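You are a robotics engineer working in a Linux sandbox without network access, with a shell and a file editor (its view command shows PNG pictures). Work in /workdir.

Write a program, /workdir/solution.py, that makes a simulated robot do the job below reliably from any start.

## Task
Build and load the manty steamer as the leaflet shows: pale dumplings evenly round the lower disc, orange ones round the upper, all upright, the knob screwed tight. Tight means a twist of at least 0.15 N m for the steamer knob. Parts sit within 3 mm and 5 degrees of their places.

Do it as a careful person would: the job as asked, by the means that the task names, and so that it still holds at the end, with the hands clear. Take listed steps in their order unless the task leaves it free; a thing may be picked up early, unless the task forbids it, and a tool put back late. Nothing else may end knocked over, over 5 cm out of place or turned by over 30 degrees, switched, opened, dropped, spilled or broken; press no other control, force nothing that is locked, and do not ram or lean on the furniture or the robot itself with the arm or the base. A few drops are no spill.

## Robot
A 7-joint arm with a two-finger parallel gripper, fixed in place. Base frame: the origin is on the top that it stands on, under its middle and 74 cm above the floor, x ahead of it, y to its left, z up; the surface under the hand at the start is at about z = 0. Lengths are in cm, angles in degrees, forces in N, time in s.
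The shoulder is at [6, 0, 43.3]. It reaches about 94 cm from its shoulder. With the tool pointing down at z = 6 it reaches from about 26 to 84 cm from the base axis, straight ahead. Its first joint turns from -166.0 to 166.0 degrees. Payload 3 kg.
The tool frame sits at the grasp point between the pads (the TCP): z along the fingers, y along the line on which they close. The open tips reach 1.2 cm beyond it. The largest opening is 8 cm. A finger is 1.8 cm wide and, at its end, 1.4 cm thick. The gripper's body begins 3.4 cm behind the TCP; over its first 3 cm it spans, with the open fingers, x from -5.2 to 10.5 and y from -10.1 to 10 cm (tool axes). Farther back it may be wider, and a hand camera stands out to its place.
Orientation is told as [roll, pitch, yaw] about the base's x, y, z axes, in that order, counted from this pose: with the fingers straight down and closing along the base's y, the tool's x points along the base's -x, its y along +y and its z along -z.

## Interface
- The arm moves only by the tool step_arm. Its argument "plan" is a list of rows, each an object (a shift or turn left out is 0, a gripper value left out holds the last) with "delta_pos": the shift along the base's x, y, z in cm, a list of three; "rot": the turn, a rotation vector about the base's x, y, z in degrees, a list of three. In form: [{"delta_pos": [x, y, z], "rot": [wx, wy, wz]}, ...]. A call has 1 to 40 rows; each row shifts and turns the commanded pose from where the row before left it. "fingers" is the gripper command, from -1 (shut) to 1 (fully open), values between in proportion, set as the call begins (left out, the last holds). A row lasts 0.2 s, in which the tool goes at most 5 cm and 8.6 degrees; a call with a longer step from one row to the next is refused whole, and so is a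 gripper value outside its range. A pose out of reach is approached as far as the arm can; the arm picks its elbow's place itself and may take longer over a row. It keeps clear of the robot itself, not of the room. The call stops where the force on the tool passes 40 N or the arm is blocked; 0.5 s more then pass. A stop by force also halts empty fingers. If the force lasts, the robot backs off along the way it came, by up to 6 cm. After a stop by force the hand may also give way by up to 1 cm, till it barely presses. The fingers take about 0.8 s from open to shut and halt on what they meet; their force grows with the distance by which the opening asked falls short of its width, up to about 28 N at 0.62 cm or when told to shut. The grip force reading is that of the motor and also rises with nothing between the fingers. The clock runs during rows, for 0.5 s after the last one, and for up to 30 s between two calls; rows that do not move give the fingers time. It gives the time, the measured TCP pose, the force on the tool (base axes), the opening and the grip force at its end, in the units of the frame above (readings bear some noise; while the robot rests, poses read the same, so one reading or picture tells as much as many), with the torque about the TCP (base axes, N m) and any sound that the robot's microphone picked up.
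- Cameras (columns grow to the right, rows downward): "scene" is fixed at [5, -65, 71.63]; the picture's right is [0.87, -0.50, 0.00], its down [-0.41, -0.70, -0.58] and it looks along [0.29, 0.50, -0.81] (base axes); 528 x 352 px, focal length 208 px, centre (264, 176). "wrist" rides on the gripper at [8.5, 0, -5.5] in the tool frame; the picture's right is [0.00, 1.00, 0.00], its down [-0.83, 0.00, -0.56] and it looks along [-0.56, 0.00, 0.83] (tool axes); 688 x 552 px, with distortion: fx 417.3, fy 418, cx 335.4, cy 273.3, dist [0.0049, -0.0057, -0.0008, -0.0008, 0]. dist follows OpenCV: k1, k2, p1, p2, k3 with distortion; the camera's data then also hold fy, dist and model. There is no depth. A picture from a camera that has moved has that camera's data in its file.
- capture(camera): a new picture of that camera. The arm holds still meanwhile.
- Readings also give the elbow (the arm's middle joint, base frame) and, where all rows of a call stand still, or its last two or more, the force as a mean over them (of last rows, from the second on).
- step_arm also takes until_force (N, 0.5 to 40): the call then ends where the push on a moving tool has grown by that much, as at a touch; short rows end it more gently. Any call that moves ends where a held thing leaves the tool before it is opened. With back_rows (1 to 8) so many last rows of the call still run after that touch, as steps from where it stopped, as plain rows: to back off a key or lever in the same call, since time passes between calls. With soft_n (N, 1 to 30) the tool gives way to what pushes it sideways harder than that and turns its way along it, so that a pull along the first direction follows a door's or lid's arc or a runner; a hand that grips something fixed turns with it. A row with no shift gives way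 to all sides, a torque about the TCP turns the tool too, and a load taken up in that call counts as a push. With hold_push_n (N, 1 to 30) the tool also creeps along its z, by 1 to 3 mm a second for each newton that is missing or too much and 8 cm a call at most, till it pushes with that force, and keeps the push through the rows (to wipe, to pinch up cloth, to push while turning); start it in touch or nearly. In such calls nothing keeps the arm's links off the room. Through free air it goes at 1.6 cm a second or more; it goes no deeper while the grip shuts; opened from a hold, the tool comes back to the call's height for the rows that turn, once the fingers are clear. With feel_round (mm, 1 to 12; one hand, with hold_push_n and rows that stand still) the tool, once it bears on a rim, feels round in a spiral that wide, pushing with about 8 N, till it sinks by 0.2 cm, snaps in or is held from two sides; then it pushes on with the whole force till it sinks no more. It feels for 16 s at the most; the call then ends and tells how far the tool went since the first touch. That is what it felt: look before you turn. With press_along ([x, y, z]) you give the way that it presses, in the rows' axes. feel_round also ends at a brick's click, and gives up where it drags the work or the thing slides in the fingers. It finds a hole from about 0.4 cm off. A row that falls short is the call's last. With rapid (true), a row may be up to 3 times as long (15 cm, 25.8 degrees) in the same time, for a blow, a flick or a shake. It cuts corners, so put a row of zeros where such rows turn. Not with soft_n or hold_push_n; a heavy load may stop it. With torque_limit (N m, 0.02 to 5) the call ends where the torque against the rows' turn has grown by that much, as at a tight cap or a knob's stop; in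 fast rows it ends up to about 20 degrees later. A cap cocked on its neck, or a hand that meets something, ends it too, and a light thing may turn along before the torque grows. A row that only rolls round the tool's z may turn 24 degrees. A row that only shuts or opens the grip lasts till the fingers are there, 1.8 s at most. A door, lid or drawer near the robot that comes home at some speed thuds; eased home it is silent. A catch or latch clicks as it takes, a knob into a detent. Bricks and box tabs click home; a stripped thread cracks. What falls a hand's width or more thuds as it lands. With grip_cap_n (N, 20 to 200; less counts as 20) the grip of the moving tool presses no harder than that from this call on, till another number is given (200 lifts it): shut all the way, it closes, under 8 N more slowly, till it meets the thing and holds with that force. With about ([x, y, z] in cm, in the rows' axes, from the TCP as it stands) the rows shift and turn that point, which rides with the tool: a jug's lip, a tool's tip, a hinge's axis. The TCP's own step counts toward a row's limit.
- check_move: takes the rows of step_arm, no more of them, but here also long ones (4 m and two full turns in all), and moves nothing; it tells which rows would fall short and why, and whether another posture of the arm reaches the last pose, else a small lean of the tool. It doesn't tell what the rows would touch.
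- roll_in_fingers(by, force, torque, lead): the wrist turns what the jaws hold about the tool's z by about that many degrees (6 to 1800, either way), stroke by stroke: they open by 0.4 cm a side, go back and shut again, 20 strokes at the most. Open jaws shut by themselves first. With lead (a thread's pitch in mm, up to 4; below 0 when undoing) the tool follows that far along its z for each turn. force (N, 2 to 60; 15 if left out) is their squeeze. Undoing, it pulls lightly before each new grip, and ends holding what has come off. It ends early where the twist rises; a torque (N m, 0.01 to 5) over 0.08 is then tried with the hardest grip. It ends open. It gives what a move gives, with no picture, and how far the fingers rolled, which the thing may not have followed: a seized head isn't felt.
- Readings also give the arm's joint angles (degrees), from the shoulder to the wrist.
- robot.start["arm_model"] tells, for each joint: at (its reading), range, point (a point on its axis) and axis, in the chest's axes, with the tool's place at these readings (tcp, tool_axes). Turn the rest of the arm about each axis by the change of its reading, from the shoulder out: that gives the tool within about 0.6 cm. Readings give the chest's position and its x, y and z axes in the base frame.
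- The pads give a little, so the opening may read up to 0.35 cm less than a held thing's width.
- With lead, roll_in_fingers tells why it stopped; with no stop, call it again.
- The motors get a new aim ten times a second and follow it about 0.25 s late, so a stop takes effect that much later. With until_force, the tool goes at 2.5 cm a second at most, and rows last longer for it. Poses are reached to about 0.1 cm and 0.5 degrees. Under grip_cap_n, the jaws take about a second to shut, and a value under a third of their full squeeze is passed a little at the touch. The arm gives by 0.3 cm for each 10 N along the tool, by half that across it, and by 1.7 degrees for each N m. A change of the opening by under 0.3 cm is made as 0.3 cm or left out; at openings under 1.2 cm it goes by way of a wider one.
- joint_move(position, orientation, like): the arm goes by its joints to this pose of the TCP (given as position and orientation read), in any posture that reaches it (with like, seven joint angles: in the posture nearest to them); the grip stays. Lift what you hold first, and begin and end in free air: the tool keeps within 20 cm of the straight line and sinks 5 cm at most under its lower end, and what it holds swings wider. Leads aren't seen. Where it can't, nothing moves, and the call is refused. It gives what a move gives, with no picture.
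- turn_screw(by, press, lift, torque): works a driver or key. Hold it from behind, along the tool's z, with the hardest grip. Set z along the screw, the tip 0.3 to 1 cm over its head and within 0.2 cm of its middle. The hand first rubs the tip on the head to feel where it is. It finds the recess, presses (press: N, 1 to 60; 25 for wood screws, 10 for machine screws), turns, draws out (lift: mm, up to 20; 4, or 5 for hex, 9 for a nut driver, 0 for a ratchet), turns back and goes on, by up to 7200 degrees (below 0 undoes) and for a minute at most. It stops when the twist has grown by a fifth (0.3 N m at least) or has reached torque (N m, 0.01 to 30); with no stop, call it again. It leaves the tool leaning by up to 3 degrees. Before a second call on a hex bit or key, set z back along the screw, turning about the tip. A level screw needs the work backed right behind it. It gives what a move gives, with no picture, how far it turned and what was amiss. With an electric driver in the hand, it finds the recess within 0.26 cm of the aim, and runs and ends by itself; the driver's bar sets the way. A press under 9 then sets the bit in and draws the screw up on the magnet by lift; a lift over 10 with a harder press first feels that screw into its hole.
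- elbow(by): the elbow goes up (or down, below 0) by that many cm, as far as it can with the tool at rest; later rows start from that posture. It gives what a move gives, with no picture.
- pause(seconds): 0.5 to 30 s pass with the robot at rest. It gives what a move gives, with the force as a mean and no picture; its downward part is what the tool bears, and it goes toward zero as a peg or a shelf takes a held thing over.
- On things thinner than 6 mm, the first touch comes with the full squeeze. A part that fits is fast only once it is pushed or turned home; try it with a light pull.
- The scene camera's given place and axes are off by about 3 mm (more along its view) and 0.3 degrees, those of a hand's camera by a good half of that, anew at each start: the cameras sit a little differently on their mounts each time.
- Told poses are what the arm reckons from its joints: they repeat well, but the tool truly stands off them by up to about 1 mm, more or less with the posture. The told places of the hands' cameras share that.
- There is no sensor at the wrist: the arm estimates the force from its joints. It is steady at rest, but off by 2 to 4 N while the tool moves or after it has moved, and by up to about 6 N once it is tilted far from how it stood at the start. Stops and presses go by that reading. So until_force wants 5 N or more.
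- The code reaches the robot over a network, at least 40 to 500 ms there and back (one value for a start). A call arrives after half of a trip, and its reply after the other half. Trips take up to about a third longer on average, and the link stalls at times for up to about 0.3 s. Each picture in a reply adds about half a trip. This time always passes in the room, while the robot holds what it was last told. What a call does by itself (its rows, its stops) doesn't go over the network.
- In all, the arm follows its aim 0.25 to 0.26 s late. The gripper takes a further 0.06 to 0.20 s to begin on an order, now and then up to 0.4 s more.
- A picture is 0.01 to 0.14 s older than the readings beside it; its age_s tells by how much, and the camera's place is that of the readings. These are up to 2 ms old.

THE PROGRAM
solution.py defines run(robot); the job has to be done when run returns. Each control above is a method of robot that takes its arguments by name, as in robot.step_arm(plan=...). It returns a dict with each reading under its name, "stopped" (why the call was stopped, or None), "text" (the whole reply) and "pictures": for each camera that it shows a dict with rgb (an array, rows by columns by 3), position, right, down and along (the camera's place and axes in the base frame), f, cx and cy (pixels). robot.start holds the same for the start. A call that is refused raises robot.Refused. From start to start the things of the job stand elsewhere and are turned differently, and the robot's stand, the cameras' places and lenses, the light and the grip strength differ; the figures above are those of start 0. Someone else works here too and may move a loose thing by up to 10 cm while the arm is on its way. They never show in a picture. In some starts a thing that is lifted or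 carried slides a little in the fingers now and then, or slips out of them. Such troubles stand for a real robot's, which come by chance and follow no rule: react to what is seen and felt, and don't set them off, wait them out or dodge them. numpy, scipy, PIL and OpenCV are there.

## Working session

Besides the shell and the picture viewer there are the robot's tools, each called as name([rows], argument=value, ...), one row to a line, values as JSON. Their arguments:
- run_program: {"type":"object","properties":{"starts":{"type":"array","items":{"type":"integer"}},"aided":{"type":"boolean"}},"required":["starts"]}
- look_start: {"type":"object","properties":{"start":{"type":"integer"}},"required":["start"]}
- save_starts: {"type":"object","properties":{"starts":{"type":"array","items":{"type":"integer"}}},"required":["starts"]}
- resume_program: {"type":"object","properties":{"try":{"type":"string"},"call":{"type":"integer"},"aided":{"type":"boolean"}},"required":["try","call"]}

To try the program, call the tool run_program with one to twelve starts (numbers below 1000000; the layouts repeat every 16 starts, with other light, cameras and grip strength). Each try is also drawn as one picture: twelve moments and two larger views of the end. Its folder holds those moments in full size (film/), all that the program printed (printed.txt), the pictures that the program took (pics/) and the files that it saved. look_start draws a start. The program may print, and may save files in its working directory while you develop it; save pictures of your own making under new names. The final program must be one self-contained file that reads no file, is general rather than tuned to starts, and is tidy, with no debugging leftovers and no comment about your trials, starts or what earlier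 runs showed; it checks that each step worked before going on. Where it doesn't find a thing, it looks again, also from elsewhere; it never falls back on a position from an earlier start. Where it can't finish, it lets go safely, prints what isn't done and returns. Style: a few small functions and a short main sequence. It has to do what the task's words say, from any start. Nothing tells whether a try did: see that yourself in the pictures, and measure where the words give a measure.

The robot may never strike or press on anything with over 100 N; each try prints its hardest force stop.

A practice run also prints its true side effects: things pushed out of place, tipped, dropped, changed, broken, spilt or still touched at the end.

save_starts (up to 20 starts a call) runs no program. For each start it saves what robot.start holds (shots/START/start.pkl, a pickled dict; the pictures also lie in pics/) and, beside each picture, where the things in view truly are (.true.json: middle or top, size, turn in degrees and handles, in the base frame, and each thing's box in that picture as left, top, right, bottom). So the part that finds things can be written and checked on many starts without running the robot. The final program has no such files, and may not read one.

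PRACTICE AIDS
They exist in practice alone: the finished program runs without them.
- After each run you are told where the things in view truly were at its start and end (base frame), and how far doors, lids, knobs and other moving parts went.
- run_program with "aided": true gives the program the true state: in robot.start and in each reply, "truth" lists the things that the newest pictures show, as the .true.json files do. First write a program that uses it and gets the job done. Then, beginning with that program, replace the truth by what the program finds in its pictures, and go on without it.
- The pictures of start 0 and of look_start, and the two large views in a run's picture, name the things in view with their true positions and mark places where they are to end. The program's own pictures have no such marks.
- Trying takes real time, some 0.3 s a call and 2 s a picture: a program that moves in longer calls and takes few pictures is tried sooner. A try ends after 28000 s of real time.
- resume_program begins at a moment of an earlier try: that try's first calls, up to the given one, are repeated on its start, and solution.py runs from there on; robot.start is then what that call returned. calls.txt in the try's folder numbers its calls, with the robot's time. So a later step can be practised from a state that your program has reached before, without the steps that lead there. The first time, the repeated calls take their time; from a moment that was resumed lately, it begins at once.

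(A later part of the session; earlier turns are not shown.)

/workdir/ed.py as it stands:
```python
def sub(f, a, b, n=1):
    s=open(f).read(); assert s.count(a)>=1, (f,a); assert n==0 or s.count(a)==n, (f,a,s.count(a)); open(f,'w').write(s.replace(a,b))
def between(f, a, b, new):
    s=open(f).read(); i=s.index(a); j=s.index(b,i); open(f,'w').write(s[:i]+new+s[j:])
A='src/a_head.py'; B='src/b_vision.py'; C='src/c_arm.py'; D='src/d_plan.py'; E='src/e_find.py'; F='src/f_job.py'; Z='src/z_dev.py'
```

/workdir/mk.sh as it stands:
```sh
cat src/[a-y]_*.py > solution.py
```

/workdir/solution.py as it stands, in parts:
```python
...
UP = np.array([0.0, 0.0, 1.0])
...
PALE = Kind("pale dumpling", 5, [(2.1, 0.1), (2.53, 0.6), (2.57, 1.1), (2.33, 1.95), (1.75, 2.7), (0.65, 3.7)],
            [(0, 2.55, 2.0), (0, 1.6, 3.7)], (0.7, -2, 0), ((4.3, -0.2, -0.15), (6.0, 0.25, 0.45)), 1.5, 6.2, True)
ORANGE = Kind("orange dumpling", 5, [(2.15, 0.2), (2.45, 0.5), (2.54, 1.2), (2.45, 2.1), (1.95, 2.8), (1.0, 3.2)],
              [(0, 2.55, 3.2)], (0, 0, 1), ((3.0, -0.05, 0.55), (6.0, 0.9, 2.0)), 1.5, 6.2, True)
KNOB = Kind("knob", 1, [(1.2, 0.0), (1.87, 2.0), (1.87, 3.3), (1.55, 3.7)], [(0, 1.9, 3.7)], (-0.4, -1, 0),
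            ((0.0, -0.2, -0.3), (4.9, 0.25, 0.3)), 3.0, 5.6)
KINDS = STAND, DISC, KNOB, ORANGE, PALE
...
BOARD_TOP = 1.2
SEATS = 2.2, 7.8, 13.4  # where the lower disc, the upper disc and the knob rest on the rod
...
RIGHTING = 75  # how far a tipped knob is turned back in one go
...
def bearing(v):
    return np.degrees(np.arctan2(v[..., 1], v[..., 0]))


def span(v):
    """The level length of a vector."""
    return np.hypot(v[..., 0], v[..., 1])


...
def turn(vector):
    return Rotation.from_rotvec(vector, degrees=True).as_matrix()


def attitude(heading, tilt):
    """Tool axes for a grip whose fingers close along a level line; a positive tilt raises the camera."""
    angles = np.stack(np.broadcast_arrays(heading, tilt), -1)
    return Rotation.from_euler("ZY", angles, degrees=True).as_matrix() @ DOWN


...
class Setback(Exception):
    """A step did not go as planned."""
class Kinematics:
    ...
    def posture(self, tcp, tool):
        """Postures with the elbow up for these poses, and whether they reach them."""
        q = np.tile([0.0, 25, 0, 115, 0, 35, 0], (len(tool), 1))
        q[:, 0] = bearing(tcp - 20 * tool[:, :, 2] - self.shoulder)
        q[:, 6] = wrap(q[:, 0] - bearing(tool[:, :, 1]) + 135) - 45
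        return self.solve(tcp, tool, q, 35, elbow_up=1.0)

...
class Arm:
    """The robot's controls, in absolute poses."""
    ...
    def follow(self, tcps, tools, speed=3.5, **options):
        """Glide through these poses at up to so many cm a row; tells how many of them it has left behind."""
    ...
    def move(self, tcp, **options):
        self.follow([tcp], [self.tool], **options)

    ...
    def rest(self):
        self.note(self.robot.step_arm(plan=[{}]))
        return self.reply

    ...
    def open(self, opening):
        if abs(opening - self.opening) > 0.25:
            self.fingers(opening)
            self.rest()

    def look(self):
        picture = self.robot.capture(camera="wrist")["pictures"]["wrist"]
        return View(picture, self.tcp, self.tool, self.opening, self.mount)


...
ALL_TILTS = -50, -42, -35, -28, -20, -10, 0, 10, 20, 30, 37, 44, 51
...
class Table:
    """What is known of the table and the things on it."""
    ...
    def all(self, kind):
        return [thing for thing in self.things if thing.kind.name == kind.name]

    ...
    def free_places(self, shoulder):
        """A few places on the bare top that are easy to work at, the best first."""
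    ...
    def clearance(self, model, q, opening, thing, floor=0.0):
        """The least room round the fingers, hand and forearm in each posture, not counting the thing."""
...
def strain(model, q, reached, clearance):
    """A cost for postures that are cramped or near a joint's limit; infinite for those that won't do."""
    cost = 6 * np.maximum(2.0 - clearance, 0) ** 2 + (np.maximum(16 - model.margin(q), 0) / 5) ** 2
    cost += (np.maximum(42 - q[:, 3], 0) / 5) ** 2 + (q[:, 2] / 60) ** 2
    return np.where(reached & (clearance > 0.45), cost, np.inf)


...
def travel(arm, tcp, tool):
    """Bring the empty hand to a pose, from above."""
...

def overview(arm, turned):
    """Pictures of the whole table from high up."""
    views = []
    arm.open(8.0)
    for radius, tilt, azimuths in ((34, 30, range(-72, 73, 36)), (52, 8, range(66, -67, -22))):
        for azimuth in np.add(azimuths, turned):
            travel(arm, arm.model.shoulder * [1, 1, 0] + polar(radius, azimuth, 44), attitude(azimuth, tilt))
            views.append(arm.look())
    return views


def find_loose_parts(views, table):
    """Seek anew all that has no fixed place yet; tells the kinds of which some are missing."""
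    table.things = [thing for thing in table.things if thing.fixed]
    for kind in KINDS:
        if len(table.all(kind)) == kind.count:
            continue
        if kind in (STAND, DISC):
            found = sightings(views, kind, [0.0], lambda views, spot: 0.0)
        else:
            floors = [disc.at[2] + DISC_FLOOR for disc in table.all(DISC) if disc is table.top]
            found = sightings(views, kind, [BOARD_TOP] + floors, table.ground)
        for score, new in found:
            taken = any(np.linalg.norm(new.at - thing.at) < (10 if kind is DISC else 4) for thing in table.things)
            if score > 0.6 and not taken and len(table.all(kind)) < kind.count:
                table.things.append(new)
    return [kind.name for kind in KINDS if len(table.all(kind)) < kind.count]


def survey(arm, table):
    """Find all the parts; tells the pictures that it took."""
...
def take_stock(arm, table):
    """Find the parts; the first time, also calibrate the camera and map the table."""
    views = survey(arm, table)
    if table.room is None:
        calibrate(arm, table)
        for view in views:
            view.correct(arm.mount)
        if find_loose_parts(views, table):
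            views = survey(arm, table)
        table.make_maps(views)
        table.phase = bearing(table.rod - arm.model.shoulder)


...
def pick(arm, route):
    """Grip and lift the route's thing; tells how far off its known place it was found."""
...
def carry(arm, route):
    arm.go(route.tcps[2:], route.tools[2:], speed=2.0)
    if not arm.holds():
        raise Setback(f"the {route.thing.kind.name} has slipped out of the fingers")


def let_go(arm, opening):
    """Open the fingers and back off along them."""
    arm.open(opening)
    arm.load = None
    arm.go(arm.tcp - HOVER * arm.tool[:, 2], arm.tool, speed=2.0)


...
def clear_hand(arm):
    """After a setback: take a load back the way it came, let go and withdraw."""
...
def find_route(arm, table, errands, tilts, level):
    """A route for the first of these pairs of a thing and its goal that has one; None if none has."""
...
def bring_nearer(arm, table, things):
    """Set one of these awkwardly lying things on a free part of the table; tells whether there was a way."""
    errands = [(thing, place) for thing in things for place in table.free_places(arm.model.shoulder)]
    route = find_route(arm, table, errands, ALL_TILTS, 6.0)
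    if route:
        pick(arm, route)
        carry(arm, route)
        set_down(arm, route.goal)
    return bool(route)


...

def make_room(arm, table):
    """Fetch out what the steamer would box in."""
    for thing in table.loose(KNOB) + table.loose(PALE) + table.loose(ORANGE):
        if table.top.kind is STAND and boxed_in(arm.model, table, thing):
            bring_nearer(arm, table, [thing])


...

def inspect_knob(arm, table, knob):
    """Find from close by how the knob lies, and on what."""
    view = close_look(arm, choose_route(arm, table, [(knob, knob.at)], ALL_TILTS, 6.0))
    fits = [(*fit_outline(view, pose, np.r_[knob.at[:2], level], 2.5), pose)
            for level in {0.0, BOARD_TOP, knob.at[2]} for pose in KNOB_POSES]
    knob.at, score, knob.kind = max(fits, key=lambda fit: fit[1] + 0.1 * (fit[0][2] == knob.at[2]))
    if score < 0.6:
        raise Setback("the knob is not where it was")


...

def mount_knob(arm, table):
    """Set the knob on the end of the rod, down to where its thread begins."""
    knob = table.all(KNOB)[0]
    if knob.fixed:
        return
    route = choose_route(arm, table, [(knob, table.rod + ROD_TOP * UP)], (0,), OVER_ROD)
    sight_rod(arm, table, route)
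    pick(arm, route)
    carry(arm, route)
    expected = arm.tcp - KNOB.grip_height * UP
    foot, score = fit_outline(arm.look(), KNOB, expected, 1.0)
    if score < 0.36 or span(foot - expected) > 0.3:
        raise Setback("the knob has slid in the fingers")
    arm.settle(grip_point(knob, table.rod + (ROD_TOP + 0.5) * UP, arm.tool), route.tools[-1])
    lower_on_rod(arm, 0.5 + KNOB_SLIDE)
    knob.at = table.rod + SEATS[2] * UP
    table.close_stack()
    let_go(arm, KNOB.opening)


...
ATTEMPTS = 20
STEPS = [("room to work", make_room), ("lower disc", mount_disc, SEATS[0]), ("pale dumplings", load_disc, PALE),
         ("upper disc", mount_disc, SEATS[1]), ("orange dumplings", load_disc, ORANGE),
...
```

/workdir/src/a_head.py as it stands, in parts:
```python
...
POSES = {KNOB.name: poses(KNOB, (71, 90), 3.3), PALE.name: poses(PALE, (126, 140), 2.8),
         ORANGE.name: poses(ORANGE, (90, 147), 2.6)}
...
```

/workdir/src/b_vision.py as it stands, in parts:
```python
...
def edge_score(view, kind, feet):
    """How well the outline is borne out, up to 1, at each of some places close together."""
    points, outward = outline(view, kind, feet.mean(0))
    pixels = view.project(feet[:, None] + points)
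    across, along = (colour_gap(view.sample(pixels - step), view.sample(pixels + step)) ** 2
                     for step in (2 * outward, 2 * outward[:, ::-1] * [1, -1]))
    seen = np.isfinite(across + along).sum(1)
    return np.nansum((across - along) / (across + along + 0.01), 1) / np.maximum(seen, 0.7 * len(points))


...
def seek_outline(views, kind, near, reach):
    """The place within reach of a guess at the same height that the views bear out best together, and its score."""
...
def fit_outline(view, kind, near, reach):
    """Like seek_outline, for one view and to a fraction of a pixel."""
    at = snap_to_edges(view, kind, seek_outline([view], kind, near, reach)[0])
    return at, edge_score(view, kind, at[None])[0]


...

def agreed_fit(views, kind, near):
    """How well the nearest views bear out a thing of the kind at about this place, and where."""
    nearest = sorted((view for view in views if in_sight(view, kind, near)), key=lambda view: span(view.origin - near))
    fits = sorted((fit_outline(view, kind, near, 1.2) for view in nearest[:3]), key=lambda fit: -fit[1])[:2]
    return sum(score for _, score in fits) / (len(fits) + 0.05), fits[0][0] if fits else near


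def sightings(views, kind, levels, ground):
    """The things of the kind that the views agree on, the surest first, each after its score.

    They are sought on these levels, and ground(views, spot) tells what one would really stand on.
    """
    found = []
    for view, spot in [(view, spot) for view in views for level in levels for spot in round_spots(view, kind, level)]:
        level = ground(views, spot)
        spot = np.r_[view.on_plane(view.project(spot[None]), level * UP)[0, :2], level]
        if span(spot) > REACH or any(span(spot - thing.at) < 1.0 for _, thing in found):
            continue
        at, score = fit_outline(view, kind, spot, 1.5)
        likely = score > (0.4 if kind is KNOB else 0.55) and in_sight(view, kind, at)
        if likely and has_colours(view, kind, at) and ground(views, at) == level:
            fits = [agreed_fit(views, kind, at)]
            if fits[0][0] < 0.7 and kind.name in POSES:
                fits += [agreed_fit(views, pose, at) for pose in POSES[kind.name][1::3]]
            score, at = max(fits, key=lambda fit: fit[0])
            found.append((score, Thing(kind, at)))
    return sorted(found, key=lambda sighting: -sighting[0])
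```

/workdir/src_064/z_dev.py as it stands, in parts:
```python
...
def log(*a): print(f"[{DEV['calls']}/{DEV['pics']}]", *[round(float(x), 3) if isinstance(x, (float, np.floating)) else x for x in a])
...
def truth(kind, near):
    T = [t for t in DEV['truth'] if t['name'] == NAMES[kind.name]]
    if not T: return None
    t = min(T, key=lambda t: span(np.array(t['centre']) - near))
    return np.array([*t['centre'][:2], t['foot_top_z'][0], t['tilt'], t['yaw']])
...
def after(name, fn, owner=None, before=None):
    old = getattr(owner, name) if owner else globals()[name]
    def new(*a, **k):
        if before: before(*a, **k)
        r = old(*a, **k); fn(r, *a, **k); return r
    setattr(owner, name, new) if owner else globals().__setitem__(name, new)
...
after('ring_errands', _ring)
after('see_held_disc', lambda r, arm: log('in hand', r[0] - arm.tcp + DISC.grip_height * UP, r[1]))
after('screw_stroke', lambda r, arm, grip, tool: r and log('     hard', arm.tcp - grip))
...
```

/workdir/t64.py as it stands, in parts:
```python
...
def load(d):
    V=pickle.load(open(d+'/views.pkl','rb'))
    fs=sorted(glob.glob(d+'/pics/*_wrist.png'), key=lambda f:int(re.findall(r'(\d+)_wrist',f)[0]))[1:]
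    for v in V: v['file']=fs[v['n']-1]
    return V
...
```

```bash
cd /workdir && cat > e5.py <<'EOF'
from ed import *
old=open('src_064/b_vision.py').read()
between(B, 'def agreed_fit(', 'def sightings(', old[old.index('def agreed_fit('):old.index('def sightings(')])
between(B, '''            fits = [agreed_fit(views, kind, at)]''', '''    return sorted(found''', '''            found.append(max((agreed_fit(views, pose, at) for pose in tried), key=lambda fit: fit[0]))
''')
sub(B, '''    found = []
''', '''    found, tried = [], POSES[kind.name] if kind is KNOB else [kind]  # from afar, a dumpling is round however it lies
''')
sub(B, '''    return at, edge_score(view, kind, at[None])[0]
''', '''    return at, edge_score(view, kind, at[None])[0]
''')
sub(B, '''    return np.nansum((across - along) / (across + along + 0.01), 1) / np.maximum(seen, 0.7 * len(points))
''', '''    score = np.nansum((across - along) / (across + along + 0.01), 1) / np.maximum(seen, 0.7 * len(points))
    return score - 0.05 * bool(kind.lean)  # in doubt, a thing is upright
''')
sub(E, '''def overview(''', '''def views_round(arm, table, at):
    """Close pictures of a place from different sides, three if the arm can take them."""
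    spin, tilt = np.transpose([(90, 0), (-90, 0), (0, 34), (45, -10), (-45, -10), (0, 0), (20, -20), (-20, -20)])
    tools = attitude(bearing(at - arm.model.shoulder) + spin, tilt)
    tcps = at - tools @ [-8.5, 0, 20]
    q, reached = arm.model.posture(tcps, tools)
    arm.open(8.0)
    for i in np.flatnonzero(np.isfinite(strain(arm.model, q, reached, table.clearance(arm.model, q, 8.0, None))))[:3]:
        travel(arm, tcps[i], tools[i])
        yield arm.look()


def inspect(arm, table, thing):
    """Find how a thing lies that may have tipped over, and on what."""
    views = list(views_round(arm, table, thing.at))
    fits = [(*seek_outline(views, pose, np.r_[thing.at[:2], level], 2.2), pose)
            for level in {0.0, BOARD_TOP, thing.at[2]} for pose in POSES[thing.kind.name] if views]
    at, score, pose = max(fits, key=lambda fit: fit[1], default=(None, 0.0, None))
    if score < 0.45:
        raise Setback(f"there is no telling how the {thing.kind.name} lies")
    thing.at, thing.kind, thing.upright = at, pose, not pose.lean


def overview(''')
sub(E, '''    table.things = [thing for thing in table.things if thing.fixed]
    for kind in KINDS:''', '''    table.things = [thing for thing in table.things if thing.fixed]
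    for kind in KINDS:''')
sub(E, '''    views = survey(arm, table)
    if table.room is None:
''', '''    upright = [thing.at for thing in table.things if thing.upright]
    views = survey(arm, table)
    if table.room is not None:
        for thing in table.things:
            thing.upright = thing.kind.name not in POSES or min(span(thing.at - at) for at in upright) < 1.0
    else:
''')
between(F, 'def inspect_knob(', 'def mount_knob(', '')
sub(F, '''def make_room(''', '''def set_upright(arm, table, thing):
    """Set a thing that has tipped over on its foot again, if need be by way of a free place."""
    for _ in range(8):
        inspect(arm, table, thing)
        if thing.upright:
            return
        thing.nod = RIGHTING
        righted = bring_nearer(arm, table, [thing])
        thing.nod = 0.0
        if not righted and not bring_nearer(arm, table, [thing]):
            break
    raise Setback(f"the {thing.kind.name} can't be set upright")


def right_fallen(arm, table):
    for thing in table.things:
        if thing.kind.lean or not thing.upright:
            set_upright(arm, table, thing)


def make_room(''')
between(F, 'STEPS = [', '\n\ndef run', '''STEPS = [("fallen parts upright", right_fallen), ("room to work", make_room),
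         ("lower disc", mount_disc, SEATS[0]), ("pale dumplings", load_disc, PALE),
         ("upper disc", mount_disc, SEATS[1]), ("orange dumplings", load_disc, ORANGE),
         ("knob on the rod", mount_knob), ("knob tight", tighten_knob)]
''')
sub(F, '''    route = find_route(arm, table, errands, ALL_TILTS, 6.0)
''', '''    route = find_route(arm, table, errands, ALL_TILTS, 4.8 + max(BOARD_TOP, *(thing.at[2] for thing in things)))
''')
sub(F, '''    arm.load = None
    arm.move(high_point''', '''    if arm.load:
        arm.load.upright = False
    arm.load = None
    arm.move(high_point''')
sub(Z, '''after('see_held_disc\'''', '''after('inspect', lambda r, arm, table, t: log('INSPECT', t.kind.name, t.at, t.kind.lean, t.kind.toward, truth(t.kind, t.at)))
after('see_held_disc\'''')
EOF
python3 e5.py && cat > exp19.py <<'EOF'

def _run(robot):
    arm, table = Arm(robot), Table()
    take_stock(arm, table)
    rng = np.random.default_rng(int(abs(arm.tcp[1]) * 1000))
    for kind in (PALE, ORANGE, PALE, KNOB):
        try:
            things = [t for t in table.all(kind) if 26 < span(t.at) < 78 and t.upright]
            if not things: continue
            thing = things[rng.integers(len(things))]
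            thing.nod = RIGHTING; thing.kind = replace(kind, lean=180)
            route = find_route(arm, table, [(thing, p) for p in table.free_places(arm.model.shoulder)], ALL_TILTS, 8.0)
            thing.kind = kind; thing.nod = 0
            if not route: continue
            pick(arm, route); carry(arm, route)
            sign = np.sign(route.tools[-1][2, 0] - route.tools[0][2, 0])
            arm.follow([route.goal + rng.uniform(7, 10) * UP], [arm.tool @ turn([0, 0, rng.normal(0, 10)]) @ turn([0, sign * rng.uniform(10, 35), 0])])
            log('DROP', kind.name, arm.tcp)
            arm.open(8.0); arm.rest()
        except (Setback, robot.Refused) as e:
            log('FAILED', e)
        for k in range(3):
            clear_hand(arm)
            try:
                take_stock(arm, table); right_fallen(arm, table)
                log('RIGHTED'); break
            except (Setback, robot.Refused) as e:
                log('FAILED', e); table.setbacks += 1
        else: return
EOF
cat src/[a-z]_*.py exp19.py > solution.py; python3 -c "import solution"
```

```text
(no output)
```

run_program(starts=[2,10,5], aided=true)

```text
start 2: the program ran to its end; ended at 1388 s after 861 calls; force stops 0; side effects: none; picture: runs/065_start2/film.png
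truly, at the start (base frame, cm): steamer stand middle [52.9, 26.9, 7.4], turned 31.0 degrees; steamer disc middle [24.0, 28.4, 2.8], turned 19.0 degrees; meat dumpling middle [18.1, -0.1, 3.1], turned -2.0 degrees; meat dumpling middle [26.7, -0.6, 3.1], turned 48.0 degrees; meat dumpling middle [35.4, -0.7, 3.1], turned 98.0 degrees; meat dumpling middle [22.7, 6.8, 3.1], turned 148.0 degrees; meat dumpling middle [31.4, 6.4, 3.1], turned -162.0 degrees; steamer disc middle [77.0, 37.2, 2.8], turned 2.0 degrees; pumpkin dumpling middle [73.8, 3.0, 2.8], turned 21.0 degrees; pumpkin dumpling middle [81.9, 5.9, 2.8], turned 71.0 degrees; pumpkin dumpling middle [89.9, 9.2, 2.8], turned 121.0 degrees; pumpkin dumpling middle [75.3, 11.2, 2.8], turned 171.0 degrees; pumpkin dumpling middle [83.5, 14.2, 2.8], turned -139.0 degrees; steamer knob middle [48.5, 7.3, 1.9], turned -30.0 degrees; meat dumpling board middle [26.9, 3.0, 0.6], turned -2.0 degrees; pumpkin dumpling board middle [80.6, 9.2, 0.6], turned 21.0 degrees
truly, at the end (base frame, cm): steamer stand middle [52.5, 27.6, 7.4], turned 31.0 degrees; steamer disc middle [24.0, 28.5, 2.8], turned 19.0 degrees; meat dumpling middle [18.1, -0.1, 3.1], turned -2.0 degrees; meat dumpling middle [67.5, 17.5, 1.9], turned 22.0 degrees; meat dumpling middle [58.3, 5.5, 1.9], turned 70.0 degrees; meat dumpling middle [22.7, 6.8, 3.1], turned 148.0 degrees; meat dumpling middle [31.4, 6.4, 3.1], turned -162.0 degrees; steamer disc middle [77.0, 37.2, 2.8], turned 2.0 degrees; pumpkin dumpling middle [73.8, 3.0, 2.8], turned 21.0 degrees; pumpkin dumpling middle [81.9, 5.9, 2.8], turned 71.0 degrees; pumpkin dumpling middle [89.9, 9.2, 2.8], turned 121.0 degrees; pumpkin dumpling middle [39.0, 35.7, 1.6], turned -15.0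 degrees; pumpkin dumpling middle [83.5, 14.2, 2.8], turned -139.0 degrees; steamer knob middle [37.2, 16.2, 1.9], turned 124.0 degrees; meat dumpling board middle [26.9, 3.0, 0.6], turned -2.0 degrees; steamer leaflet middle [52.0, 59.2, 13.3], turned 0.0 degrees

start 10: the program ran to its end; ended at 1362 s after 783 calls; force stops 0; side effects: none; picture: runs/065_start10/film.png
truly, at the start (base frame, cm): steamer stand middle [36.2, 11.6, 7.4], turned -117.0 degrees; steamer disc middle [41.5, 39.9, 2.8], turned -82.0 degrees; meat dumpling middle [14.2, 50.2, 3.1], turned -88.0 degrees; meat dumpling middle [14.3, 41.6, 3.1], turned -38.0 degrees; meat dumpling middle [15.0, 33.0, 3.1], turned 12.0 degrees; meat dumpling middle [21.4, 46.2, 3.1], turned 62.0 degrees; meat dumpling middle [21.7, 37.5, 3.1], turned 112.0 degrees; steamer disc middle [46.5, -13.7, 2.8], turned -86.0 degrees; pumpkin dumpling middle [21.0, -8.7, 2.8], turned -102.0 degrees; pumpkin dumpling middle [19.0, -17.1, 2.8], turned -52.0 degrees; pumpkin dumpling middle [17.5, -25.6, 2.8], turned -2.0 degrees; pumpkin dumpling middle [27.1, -14.4, 2.8], turned 48.0 degrees; pumpkin dumpling middle [25.2, -22.9, 2.8], turned 98.0 degrees; steamer knob middle [17.7, 9.5, 1.9], turned -119.0 degrees; steamer leaflet middle [69.2, 13.0, 13.3], turned -90.0 degrees
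truly, at the end (base frame, cm): steamer stand middle [36.2, 11.6, 7.4], turned -117.0 degrees; steamer disc middle [41.5, 39.9, 2.8], turned -82.0 degrees; meat dumpling middle [23.4, 24.1, 1.9], turned 67.0 degrees; meat dumpling middle [14.3, 41.6, 3.1], turned -38.0 degrees; meat dumpling middle [15.0, 33.0, 3.1], turned 12.0 degrees; meat dumpling middle [21.4, 46.2, 3.1], turned 62.0 degrees; meat dumpling middle [21.7, 37.5, 3.1], turned 112.0 degrees; steamer disc middle [46.5, -13.7, 2.8], turned -86.0 degrees; pumpkin dumpling middle [21.0, -8.7, 2.8], turned -102.0 degrees; pumpkin dumpling middle [19.0, -17.1, 2.8], turned -52.0 degrees; pumpkin dumpling middle [51.8, 3.3, 2.5], turned -39.0 degrees; pumpkin dumpling middle [27.1, -14.4, 2.8], turned 48.0 degrees; pumpkin dumpling middle [25.2, -22.9, 2.8], turned 98.0 degrees; steamer knob middle [17.7, 9.5, 1.9], turned -119.0 degrees; steamer leaflet middle [69.2, 13.0, 13.3], turned -90.0 degrees; pumpkin dumpling board middle [22.6, -17.8, 0.6], turned -102.0 degrees

start 5: the program ran to its end; ended at 1547 s after 976 calls; force stops 0; side effects: none; picture: runs/065_start5/film.png
truly, at the start (base frame, cm): steamer stand middle [55.7, -17.4, 7.4], turned -31.0 degrees; steamer disc middle [41.1, 9.3, 2.8], turned -55.0 degrees; meat dumpling middle [19.3, -6.8, 3.1], turned -45.0 degrees; meat dumpling middle [25.3, -13.0, 3.1], turned 5.0 degrees; meat dumpling middle [31.7, -18.9, 3.1], turned 55.0 degrees; meat dumpling middle [27.4, -4.8, 3.1], turned 105.0 degrees; meat dumpling middle [33.5, -10.9, 3.1], turned 155.0 degrees; steamer disc middle [80.7, -29.1, 2.8], turned -52.0 degrees; pumpkin dumpling middle [56.9, -44.3, 2.8], turned -56.0 degrees; pumpkin dumpling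 middle [61.6, -51.5, 2.8], turned -6.0 degrees; pumpkin dumpling middle [66.7, -58.5, 2.8], turned 44.0 degrees; pumpkin dumpling middle [65.2, -43.8, 2.8], turned 94.0 degrees; pumpkin dumpling middle [70.0, -51.1, 2.8], turned 144.0 degrees; steamer knob middle [41.8, -29.1, 1.9], turned -73.0 degrees; meat dumpling board middle [27.8, -10.4, 0.6], turned -45.0 degrees
truly, at the end (base frame, cm): steamer stand middle [56.3, -17.6, 7.4], turned -31.0 degrees; steamer disc middle [41.1, 9.3, 2.8], turned -55.0 degrees; meat dumpling middle [19.3, -6.8, 3.1], turned -45.0 degrees; meat dumpling middle [55.3, 0.8, 1.9], turned 105.0 degrees; meat dumpling middle [31.7, -18.9, 3.1], turned 55.0 degrees; meat dumpling middle [52.8, -33.6, 1.9], turned 83.0 degrees; meat dumpling middle [33.5, -10.9, 3.1], turned 155.0 degrees; steamer disc middle [80.7, -29.1, 2.8], turned -52.0 degrees; pumpkin dumpling middle [55.6, -29.2, 1.6], turned -132.0 degrees; pumpkin dumpling middle [61.6, -51.5, 2.8], turned -6.0 degrees; pumpkin dumpling middle [66.7, -58.5, 2.8], turned 44.0 degrees; pumpkin dumpling middle [65.2, -43.8, 2.8], turned 94.0 degrees; pumpkin dumpling middle [70.0, -51.1, 2.8], turned 144.0 degrees; steamer knob middle [43.9, -8.4, 1.9], turned 42.0 degrees; meat dumpling board middle [27.8, -10.4, 0.6], turned -45.0 degrees; steamer leaflet middle [78.6, 5.1, 13.3], turned -45.0 degrees
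```

```bash
cd /workdir && sh mk.sh; for d in runs/065_start*; do echo == $d; grep -h "DROP\|INSPECT\|FAILED\|EXC\|BAD\|RIGHTED\|route\|Error" $d/printed.txt | cut -c1-130; done
```

```text
== runs/065_start10
[42/16] route pale dumpling [14.16 50.27  1.2 ] [48. 24.  0.] t44>-28 h98>-60 l10 0.0
[82/17] DROP pale dumpling [48.02 23.98  9.24]
[128/32] INSPECT pale dumpling [44.03 23.8   0.  ] 126 45 [ 44.4  24.3  -1.8 126.  -29. ]
[131/32] route pale dumpling [44.03 23.8   0.  ] [21. 24.  0.] t-20>51 h-135>0 l9 0.0
[181/34] INSPECT pale dumpling [23.41 24.    0.  ] 0.0 0.0 [23.4 24.1  0.   0.  67. ]
[181/34] RIGHTED
[184/34] route orange dumpling [ 17.56 -25.58   1.2 ] [48. 24.  0.] t51>-20 h-75>-15 l10 0.0
[221/35] DROP orange dumpling [48.01 23.96  9.43]
[267/50] INSPECT orange dumpling [45.32 25.55  0.  ] 147 135 [ 45.2  25.8  -1.5 147.    0. ]
[270/50] route orange dumpling [45.32 25.55  0.  ] [51.  2.  0.] t-28>44 h-45>-128 l9 0.0
[329/54] INSPECT orange dumpling [51.6   3.01  0.  ] 90 45 [ 51.8   3.3  -1.1  90.  -39. ]
[329/54] no route [('orange dumpling', array([51.6 ,  3.01,  0.  ]))]
[332/54] route orange dumpling [51.6   3.01  0.  ] [48. 24.  0.] t0 h-22>0 l9 0.0
[353/55]      JAW BAD 5.27 (5.3, 0.0) (5.0, 0.2) (5.0, 0.0) (5.0, 0.0) (4.7, 0.1) (4.7, 0.0) (4.7, 0.1) (4.7, 0.1) (4.7, 0.1)
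[375/56]      JAW BAD 5.22 (5.2, 0.2) (4.9, 0.1) (4.9, 0.0) (4.9, 0.0) (4.6, 0.0) (4.6, 0.0) (4.6, 0.0) (4.6, 0.0) (4.6, 0.1)
[400/57]      JAW BAD 5.18 (5.18, 0.0) (4.9, 0.0) (4.9, 0.0) (4.9, 0.1) (4.58, 0.0) (4.58, 0.1) (4.58, 0.1) (4.58, 0.0) (4.58, 0.2
[425/58]      JAW BAD 5.18 (5.18, 0.1) (4.9, 0.1) (4.9, 0.0) (4.9, 0.1) (4.58, 0.0) (4.58, 0.0) (4.58, 0.0) (4.58, 0.0) (4.58, 0.1
[450/59]      JAW BAD 5.18 (5.18, 0.1) (4.9, 0.0) (4.9, 0.1) (4.9, 0.1) (4.58, 0.1) (4.58, 0.1) (4.58, 0.0) (4.58, 0.0) (4.58, 0.1
[453/59] FAILED the fingers get no good hold of the orange dumpling
[492/74] INSPECT orange dumpling [51.64  3.04  0.  ] 90 60 [ 51.8   3.3  -1.1  90.  -39. ]
[492/74] no route [('orange dumpling', array([51.64,  3.04,  0.  ]))]
[495/74] route orange dumpling [51.64  3.04  0.  ] [48. 24.  0.] t0 h-22>0 l9 0.0
[518/75]      JAW BAD 5.27 (5.29, 0.1) (4.99, 0.1) (4.99, 0.1) (4.99, 0.1) (4.69, 0.0) (4.69, 0.1) (4.69, 0.2) (4.69, 0.0) (4.69, 
[540/76]      JAW BAD 5.22 (5.18, 0.1) (4.9, 0.1) (4.9, 0.1) (4.9, 0.0) (4.58, 0.0) (4.58, 0.0) (4.58, 0.1) (4.58, 0.1) (4.58, 0.1
[565/77]      JAW BAD 5.18 (5.18, 0.0) (4.88, 0.0) (4.88, 0.0) (4.88, 0.0) (4.58, 0.1) (4.58, 0.0) (4.58, 0.0) (4.58, 0.0) (4.58, 
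[590/78]      JAW BAD 5.18 (5.17, 0.1) (4.87, 0.0) (4.87, 0.0) (4.87, 0.0) (4.57, 0.1) (4.57, 0.1) (4.57, 0.1) (4.57, 0.0) (4.57, 
[615/79]      JAW BAD 5.18 (5.17, 0.1) (4.87, 0.1) (4.87, 0.1) (4.87, 0.0) (4.57, 0.0) (4.57, 0.1) (4.57, 0.0) (4.57, 0.1) (4.57, 
[618/79] FAILED the fingers get no good hold of the orange dumpling
[657/94] INSPECT orange dumpling [51.68  3.03  0.  ] 90 60 [ 51.8   3.3  -1.1  90.  -39. ]
[657/94] no route [('orange dumpling', array([51.68,  3.03,  0.  ]))]
[660/94] route orange dumpling [51.68  3.03  0.  ] [48. 24.  0.] t0 h-22>0 l9 0.0
[683/95]      JAW BAD 5.27 (5.27, 0.0) (4.97, 0.0) (4.97, 0.0) (4.97, 0.0) (4.67, 0.1) (4.67, 0.0) (4.67, 0.1) (4.67, 0.1) (4.67, 
[708/96]      JAW BAD 5.22 (5.18, 0.0) (4.88, 0.1) (4.88, 0.1) (4.88, 0.1) (4.58, 0.1) (4.58, 0.1) (4.58, 0.0) (4.58, 0.0) (4.58, 
[730/97]      JAW BAD 5.18 (5.2, 0.0) (4.9, 0.0) (4.9, 0.0) (4.9, 0.0) (4.6, 0.0) (4.6, 0.0) (4.6, 0.1) (4.6, 0.0) (4.6, 0.1)
[755/98]      JAW BAD 5.18 (5.2, 0.1) (4.9, 0.1) (4.9, 0.1) (4.9, 0.0) (4.6, 0.1) (4.6, 0.1) (4.6, 0.1) (4.6, 0.1) (4.6, 0.0)
[780/99]      JAW BAD 5.18 (5.18, 0.2) (4.9, 0.0) (4.9, 0.0) (4.9, 0.0) (4.58, 0.0) (4.58, 0.1) (4.58, 0.0) (4.58, 0.1) (4.58, 0.1
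[783/99] FAILED the fingers get no good hold of the orange dumpling
== runs/065_start2
[42/16] route pale dumpling [35.4  -0.64  1.2 ] [60.  7.  0.] t44>-28 h-8>-30 l10 0.0
[65/17]      JAW BAD 5.27 (5.29, 0.1) (5.0, 0.0) (5.0, 0.0) (5.0, 0.1) (4.75, 1.4) (4.75, 0.6) (4.75, 0.8) (4.75, 0.6) (4.75, 1.0)
[106/18] DROP pale dumpling [59.98  7.06  9.11]
[152/33] INSPECT pale dumpling [59.44  7.16  0.  ] 180 0.0 [ 59.5   7.1   0.  180.   54. ]
[155/33] route pale dumpling [59.44  7.16  0.  ] [38. 16.  0.] t-20>51 h112>-22 l9 0.0
[213/37] INSPECT pale dumpling [37.76 15.64  0.  ] 126 150 [ 37.2  15.9  -2.2 126.  -90. ]
[216/37] route pale dumpling [37.76 15.64  0.  ] [60.  7.  0.] t51>-20 h142>30 l9 0.0
[274/41] INSPECT pale dumpling [58.25  5.51  0.  ] 0.0 0.0 [58.3  5.5  0.   0.  70. ]
[274/41] RIGHTED
[277/41] route orange dumpling [75.12 11.16  1.2 ] [38. 16.  0.] t-28>44 h-45>-8 l10 0.0
[315/42] DROP orange dumpling [38.05 15.99  9.65]
[361/57] INSPECT orange dumpling [36.5  14.29  0.  ] 90 345 [  36.9   14.1   -0.7   90.  -110. ]
[364/57] route orange dumpling [36.5  14.29  0.  ] [39. 36.  0.] t44>-28 h-22>98 l9 0.0
[387/58]      JAW BAD 5.27 (5.29, 0.1) (5.0, 0.6) (5.0, 0.3) (5.0, 0.4) (4.75, 1.1) (4.75, 0.7) (4.75, 1.0) (4.75, 0.6) (4.75, 0.4
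[412/59]      JAW BAD 5.22 (5.24, 0.0) (4.97, 0.3) (4.97, 1.0) (4.97, 0.9) (4.72, 1.5) (4.7, 0.8) (4.7, 1.0) (4.7, 0.6) (4.7, 0.5)
[471/63] INSPECT orange dumpling [38.93 35.71  0.  ] 0.0 0.0 [ 39.   35.7   0.    0.  -15. ]
[471/63] RIGHTED
[474/63] route pale dumpling [26.62 -0.56  1.2 ] [38. 16.  0.] t44>-28 h-45>180 l15 0.0
[512/64] DROP pale dumpling [37.99 16.01  7.68]
[558/79] INSPECT pale dumpling [37.56 15.09  0.  ] 140 30 [ 38.   15.4  -1.9 140.  -93. ]
[561/79] route pale dumpling [37.56 15.09  0.  ] [75. 20.  0.] t37>-35 h22>15 l14 0.0
[598/80] FAILED stopped in row 14: the arm was blocked (hand on something outside); the commanded pose is now the measured one
[655/95] INSPECT pale dumpling [37.51 15.08  0.  ] 140 30 [ 38.   15.4  -1.9 140.  -93. ]
[658/95] route pale dumpling [37.51 15.08  0.  ] [68. 20.  0.] t37>-35 h22>60 l9 0.0
[717/99] INSPECT pale dumpling [67.4  17.39  0.  ] 0.0 0.0 [67.5 17.5  0.   0.  22. ]
[717/99] RIGHTED
[720/99] route knob [48.38  7.31  0.  ] [39. 16.  0.] t-20>51 h82>-30 l11 0.0
[737/100] DROP knob [39.05 16.02  9.12]
[780/115] INSPECT knob [32.04 21.22  1.2 ] 180 0.0 [  32.3   21.    -0.2  154.  -123. ]
[783/115] route knob [32.04 21.22  1.2 ] [45.  2.  0.] t37>-35 h45>-135 l9 0.0
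[822/119] INSPECT knob [44.59  1.88  0.  ] 71 225 [ 44.9   2.1  -1.2  71.  176. ]
[825/119] route knob [44.59  1.88  0.  ] [38. 16.  0.] t-20>51 h53>-30 l9 0.0
[861/123] INSPECT knob [37.16 16.19  0.  ] 0.0 0.0 [ 37.2  16.2   0.    0.  124. ]
[861/123] RIGHTED
== runs/065_start5
[42/16] route pale dumpling [27.32 -4.71  1.2 ] [56.  3.  0.] t44>-28 h53>53 l10 0.0
[81/17] DROP pale dumpling [56.05  2.98  8.56]
[127/32] INSPECT pale dumpling [56.72  3.05  0.  ] 126 30 [ 56.4   2.6  -1.3  93.  154. ]
[127/32] no route [('pale dumpling', array([56.72,  3.05,  0.  ]))]
[130/32] route pale dumpling [56.72  3.05  0.  ] [ 50. -35.   0.] t0 h8>-22 l14 0.0
[153/33]      JAW BAD 5.27 (5.21, 0.1) (4.89, 0.0) (4.89, 0.0) (4.89, 0.0) (4.59, 0.0) (4.59, 0.1) (4.59, 0.0) (4.59, 0.0) (4.59, 
[175/34]      JAW BAD 5.22 (5.24, 0.0) (4.94, 0.0) (4.94, 0.1) (4.94, 0.0) (4.64, 0.1) (4.64, 0.0) (4.64, 0.0) (4.64, 0.1) (4.64, 
[200/35]      JAW BAD 5.18 (5.16, 0.1) (4.86, 0.0) (4.86, 0.0) (4.86, 0.2) (4.56, 0.1) (4.56, 0.0) (4.56, 0.1) (4.56, 0.0) (4.56, 
[225/36]      JAW BAD 5.18 (5.16, 0.0) (4.86, 0.0) (4.86, 0.1) (4.86, 0.1) (4.56, 0.0) (4.56, 0.1) (4.56, 0.1) (4.56, 0.1) (4.56, 
[248/37]      JAW BAD 5.18 (5.13, 0.1) (4.83, 0.3) (4.83, 0.0) (4.83, 0.4) (4.54, 0.2) (4.54, 0.6) (4.54, 0.0) (4.54, 0.0) (4.54, 
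[251/37] FAILED the fingers get no good hold of the pale dumpling
[290/52] INSPECT pale dumpling [55.95  2.81  0.  ] 126 240 [  55.7    2.2   -2.2  126.  -176. ]
[293/52] route pale dumpling [55.95  2.81  0.  ] [ 50. -35.   0.] t-20>51 h53>45 l19 0.0
[332/53] FAILED stopped in row 20: the arm was blocked (forearm on something outside); the commanded pose is now the measured one
[429/68] INSPECT pale dumpling [ 52.89 -33.28   0.  ] 0.0 0.0 [ 53.  -33.3   0.    0.   81. ]
[429/68] RIGHTED
[432/68] route orange dumpling [ 56.82 -44.21   1.2 ] [56.  3.  0.] t-28>44 h-38>-105 l15 0.0
[470/69] FAILED the orange dumpling has slipped out of the fingers
[517/84] INSPECT orange dumpling [ 55.59 -29.19   0.  ] 0.0 0.0 [  55.6  -29.2    0.     0.  -132. ]
[517/84] RIGHTED
[520/84] route pale dumpling [ 25.26 -12.95   1.2 ] [56.  3.  0.] t-28>44 h165>-105 l10 0.0
[545/85]      JAW BAD 5.27 (5.18, 0.1) (5.78, 0.1) (5.29, 0.1) (5.02, 0.7) (5.02, 0.9) (5.02, 0.3) (4.78, 0.5) (4.81, 0.9) (4.78, 
[586/86] DROP pale dumpling [56.02  3.05  9.12]
[632/101] INSPECT pale dumpling [54.26 -3.51  0.  ] 126 60 [  54.7   -2.9   -1.8  126.  -146. ]
[632/101] no route [('pale dumpling', array([54.26, -3.51,  0.  ]))]
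[635/101] route pale dumpling [54.26 -3.51  0.  ] [43. -8.  0.] t0 h-90>-105 l9 0.0
[691/105] INSPECT pale dumpling [42.95 -8.    0.  ] 126 45 [  43.5   -7.5   -1.8  126.  -161. ]
[694/105] route pale dumpling [42.95 -8.    0.  ] [56.  3.  0.] t-28>44 h-128>-98 l9 0.0
[751/109] INSPECT pale dumpling [55.28  0.74  0.  ] 0.0 0.0 [ 55.3   0.8   0.    0.  105. ]
[751/109] RIGHTED
[754/109] route knob [ 41.6 -29.1   0. ] [43. -8.  0.] t-28>44 h-90>60 l11 0.0
[772/110] DROP knob [43.03 -7.99  8.47]
[815/125] INSPECT knob [49.19 -9.64  0.  ] 180 0.0 [ 49.2  -9.7   0.  180.  119. ]
[818/125] route knob [49.19 -9.64  0.  ] [ 41. -23.   0.] t-28>44 h-75>-30 l9 0.0
[856/129] INSPECT knob [ 40.52 -23.41   0.  ] 71 150 [ 40.8 -23.5  -1.3  74.  -97. ]
[856/129] no route [('knob', array([ 40.52, -23.41,   0.  ]))]
[859/129] route knob [ 40.52 -23.41   0.  ] [44. -8.  0.] t0 h-75>-45 l9 0.0
[896/133] INSPECT knob [43.93 -6.99  0.  ] 71 180 [ 44.3  -7.   -0.9  74.  -41. ]
[896/133] no route [('knob', array([43.93, -6.99,  0.  ]))]
[899/133] route knob [43.93 -6.99  0.  ] [ 41. -23.   0.] t0 h-105>-82 l9 0.0
[935/137] INSPECT knob [ 40.95 -23.48   0.  ] 71 195 [ 41.3 -23.3  -1.2  71.  -38. ]
[938/137] route knob [ 40.95 -23.48   0.  ] [44. -8.  0.] t-28>44 h15>68 l9 0.0
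[976/141] INSPECT knob [43.88 -8.41  0.  ] 0.0 0.0 [43.9 -8.4  0.   0.  42. ]
[976/141] RIGHTED
```

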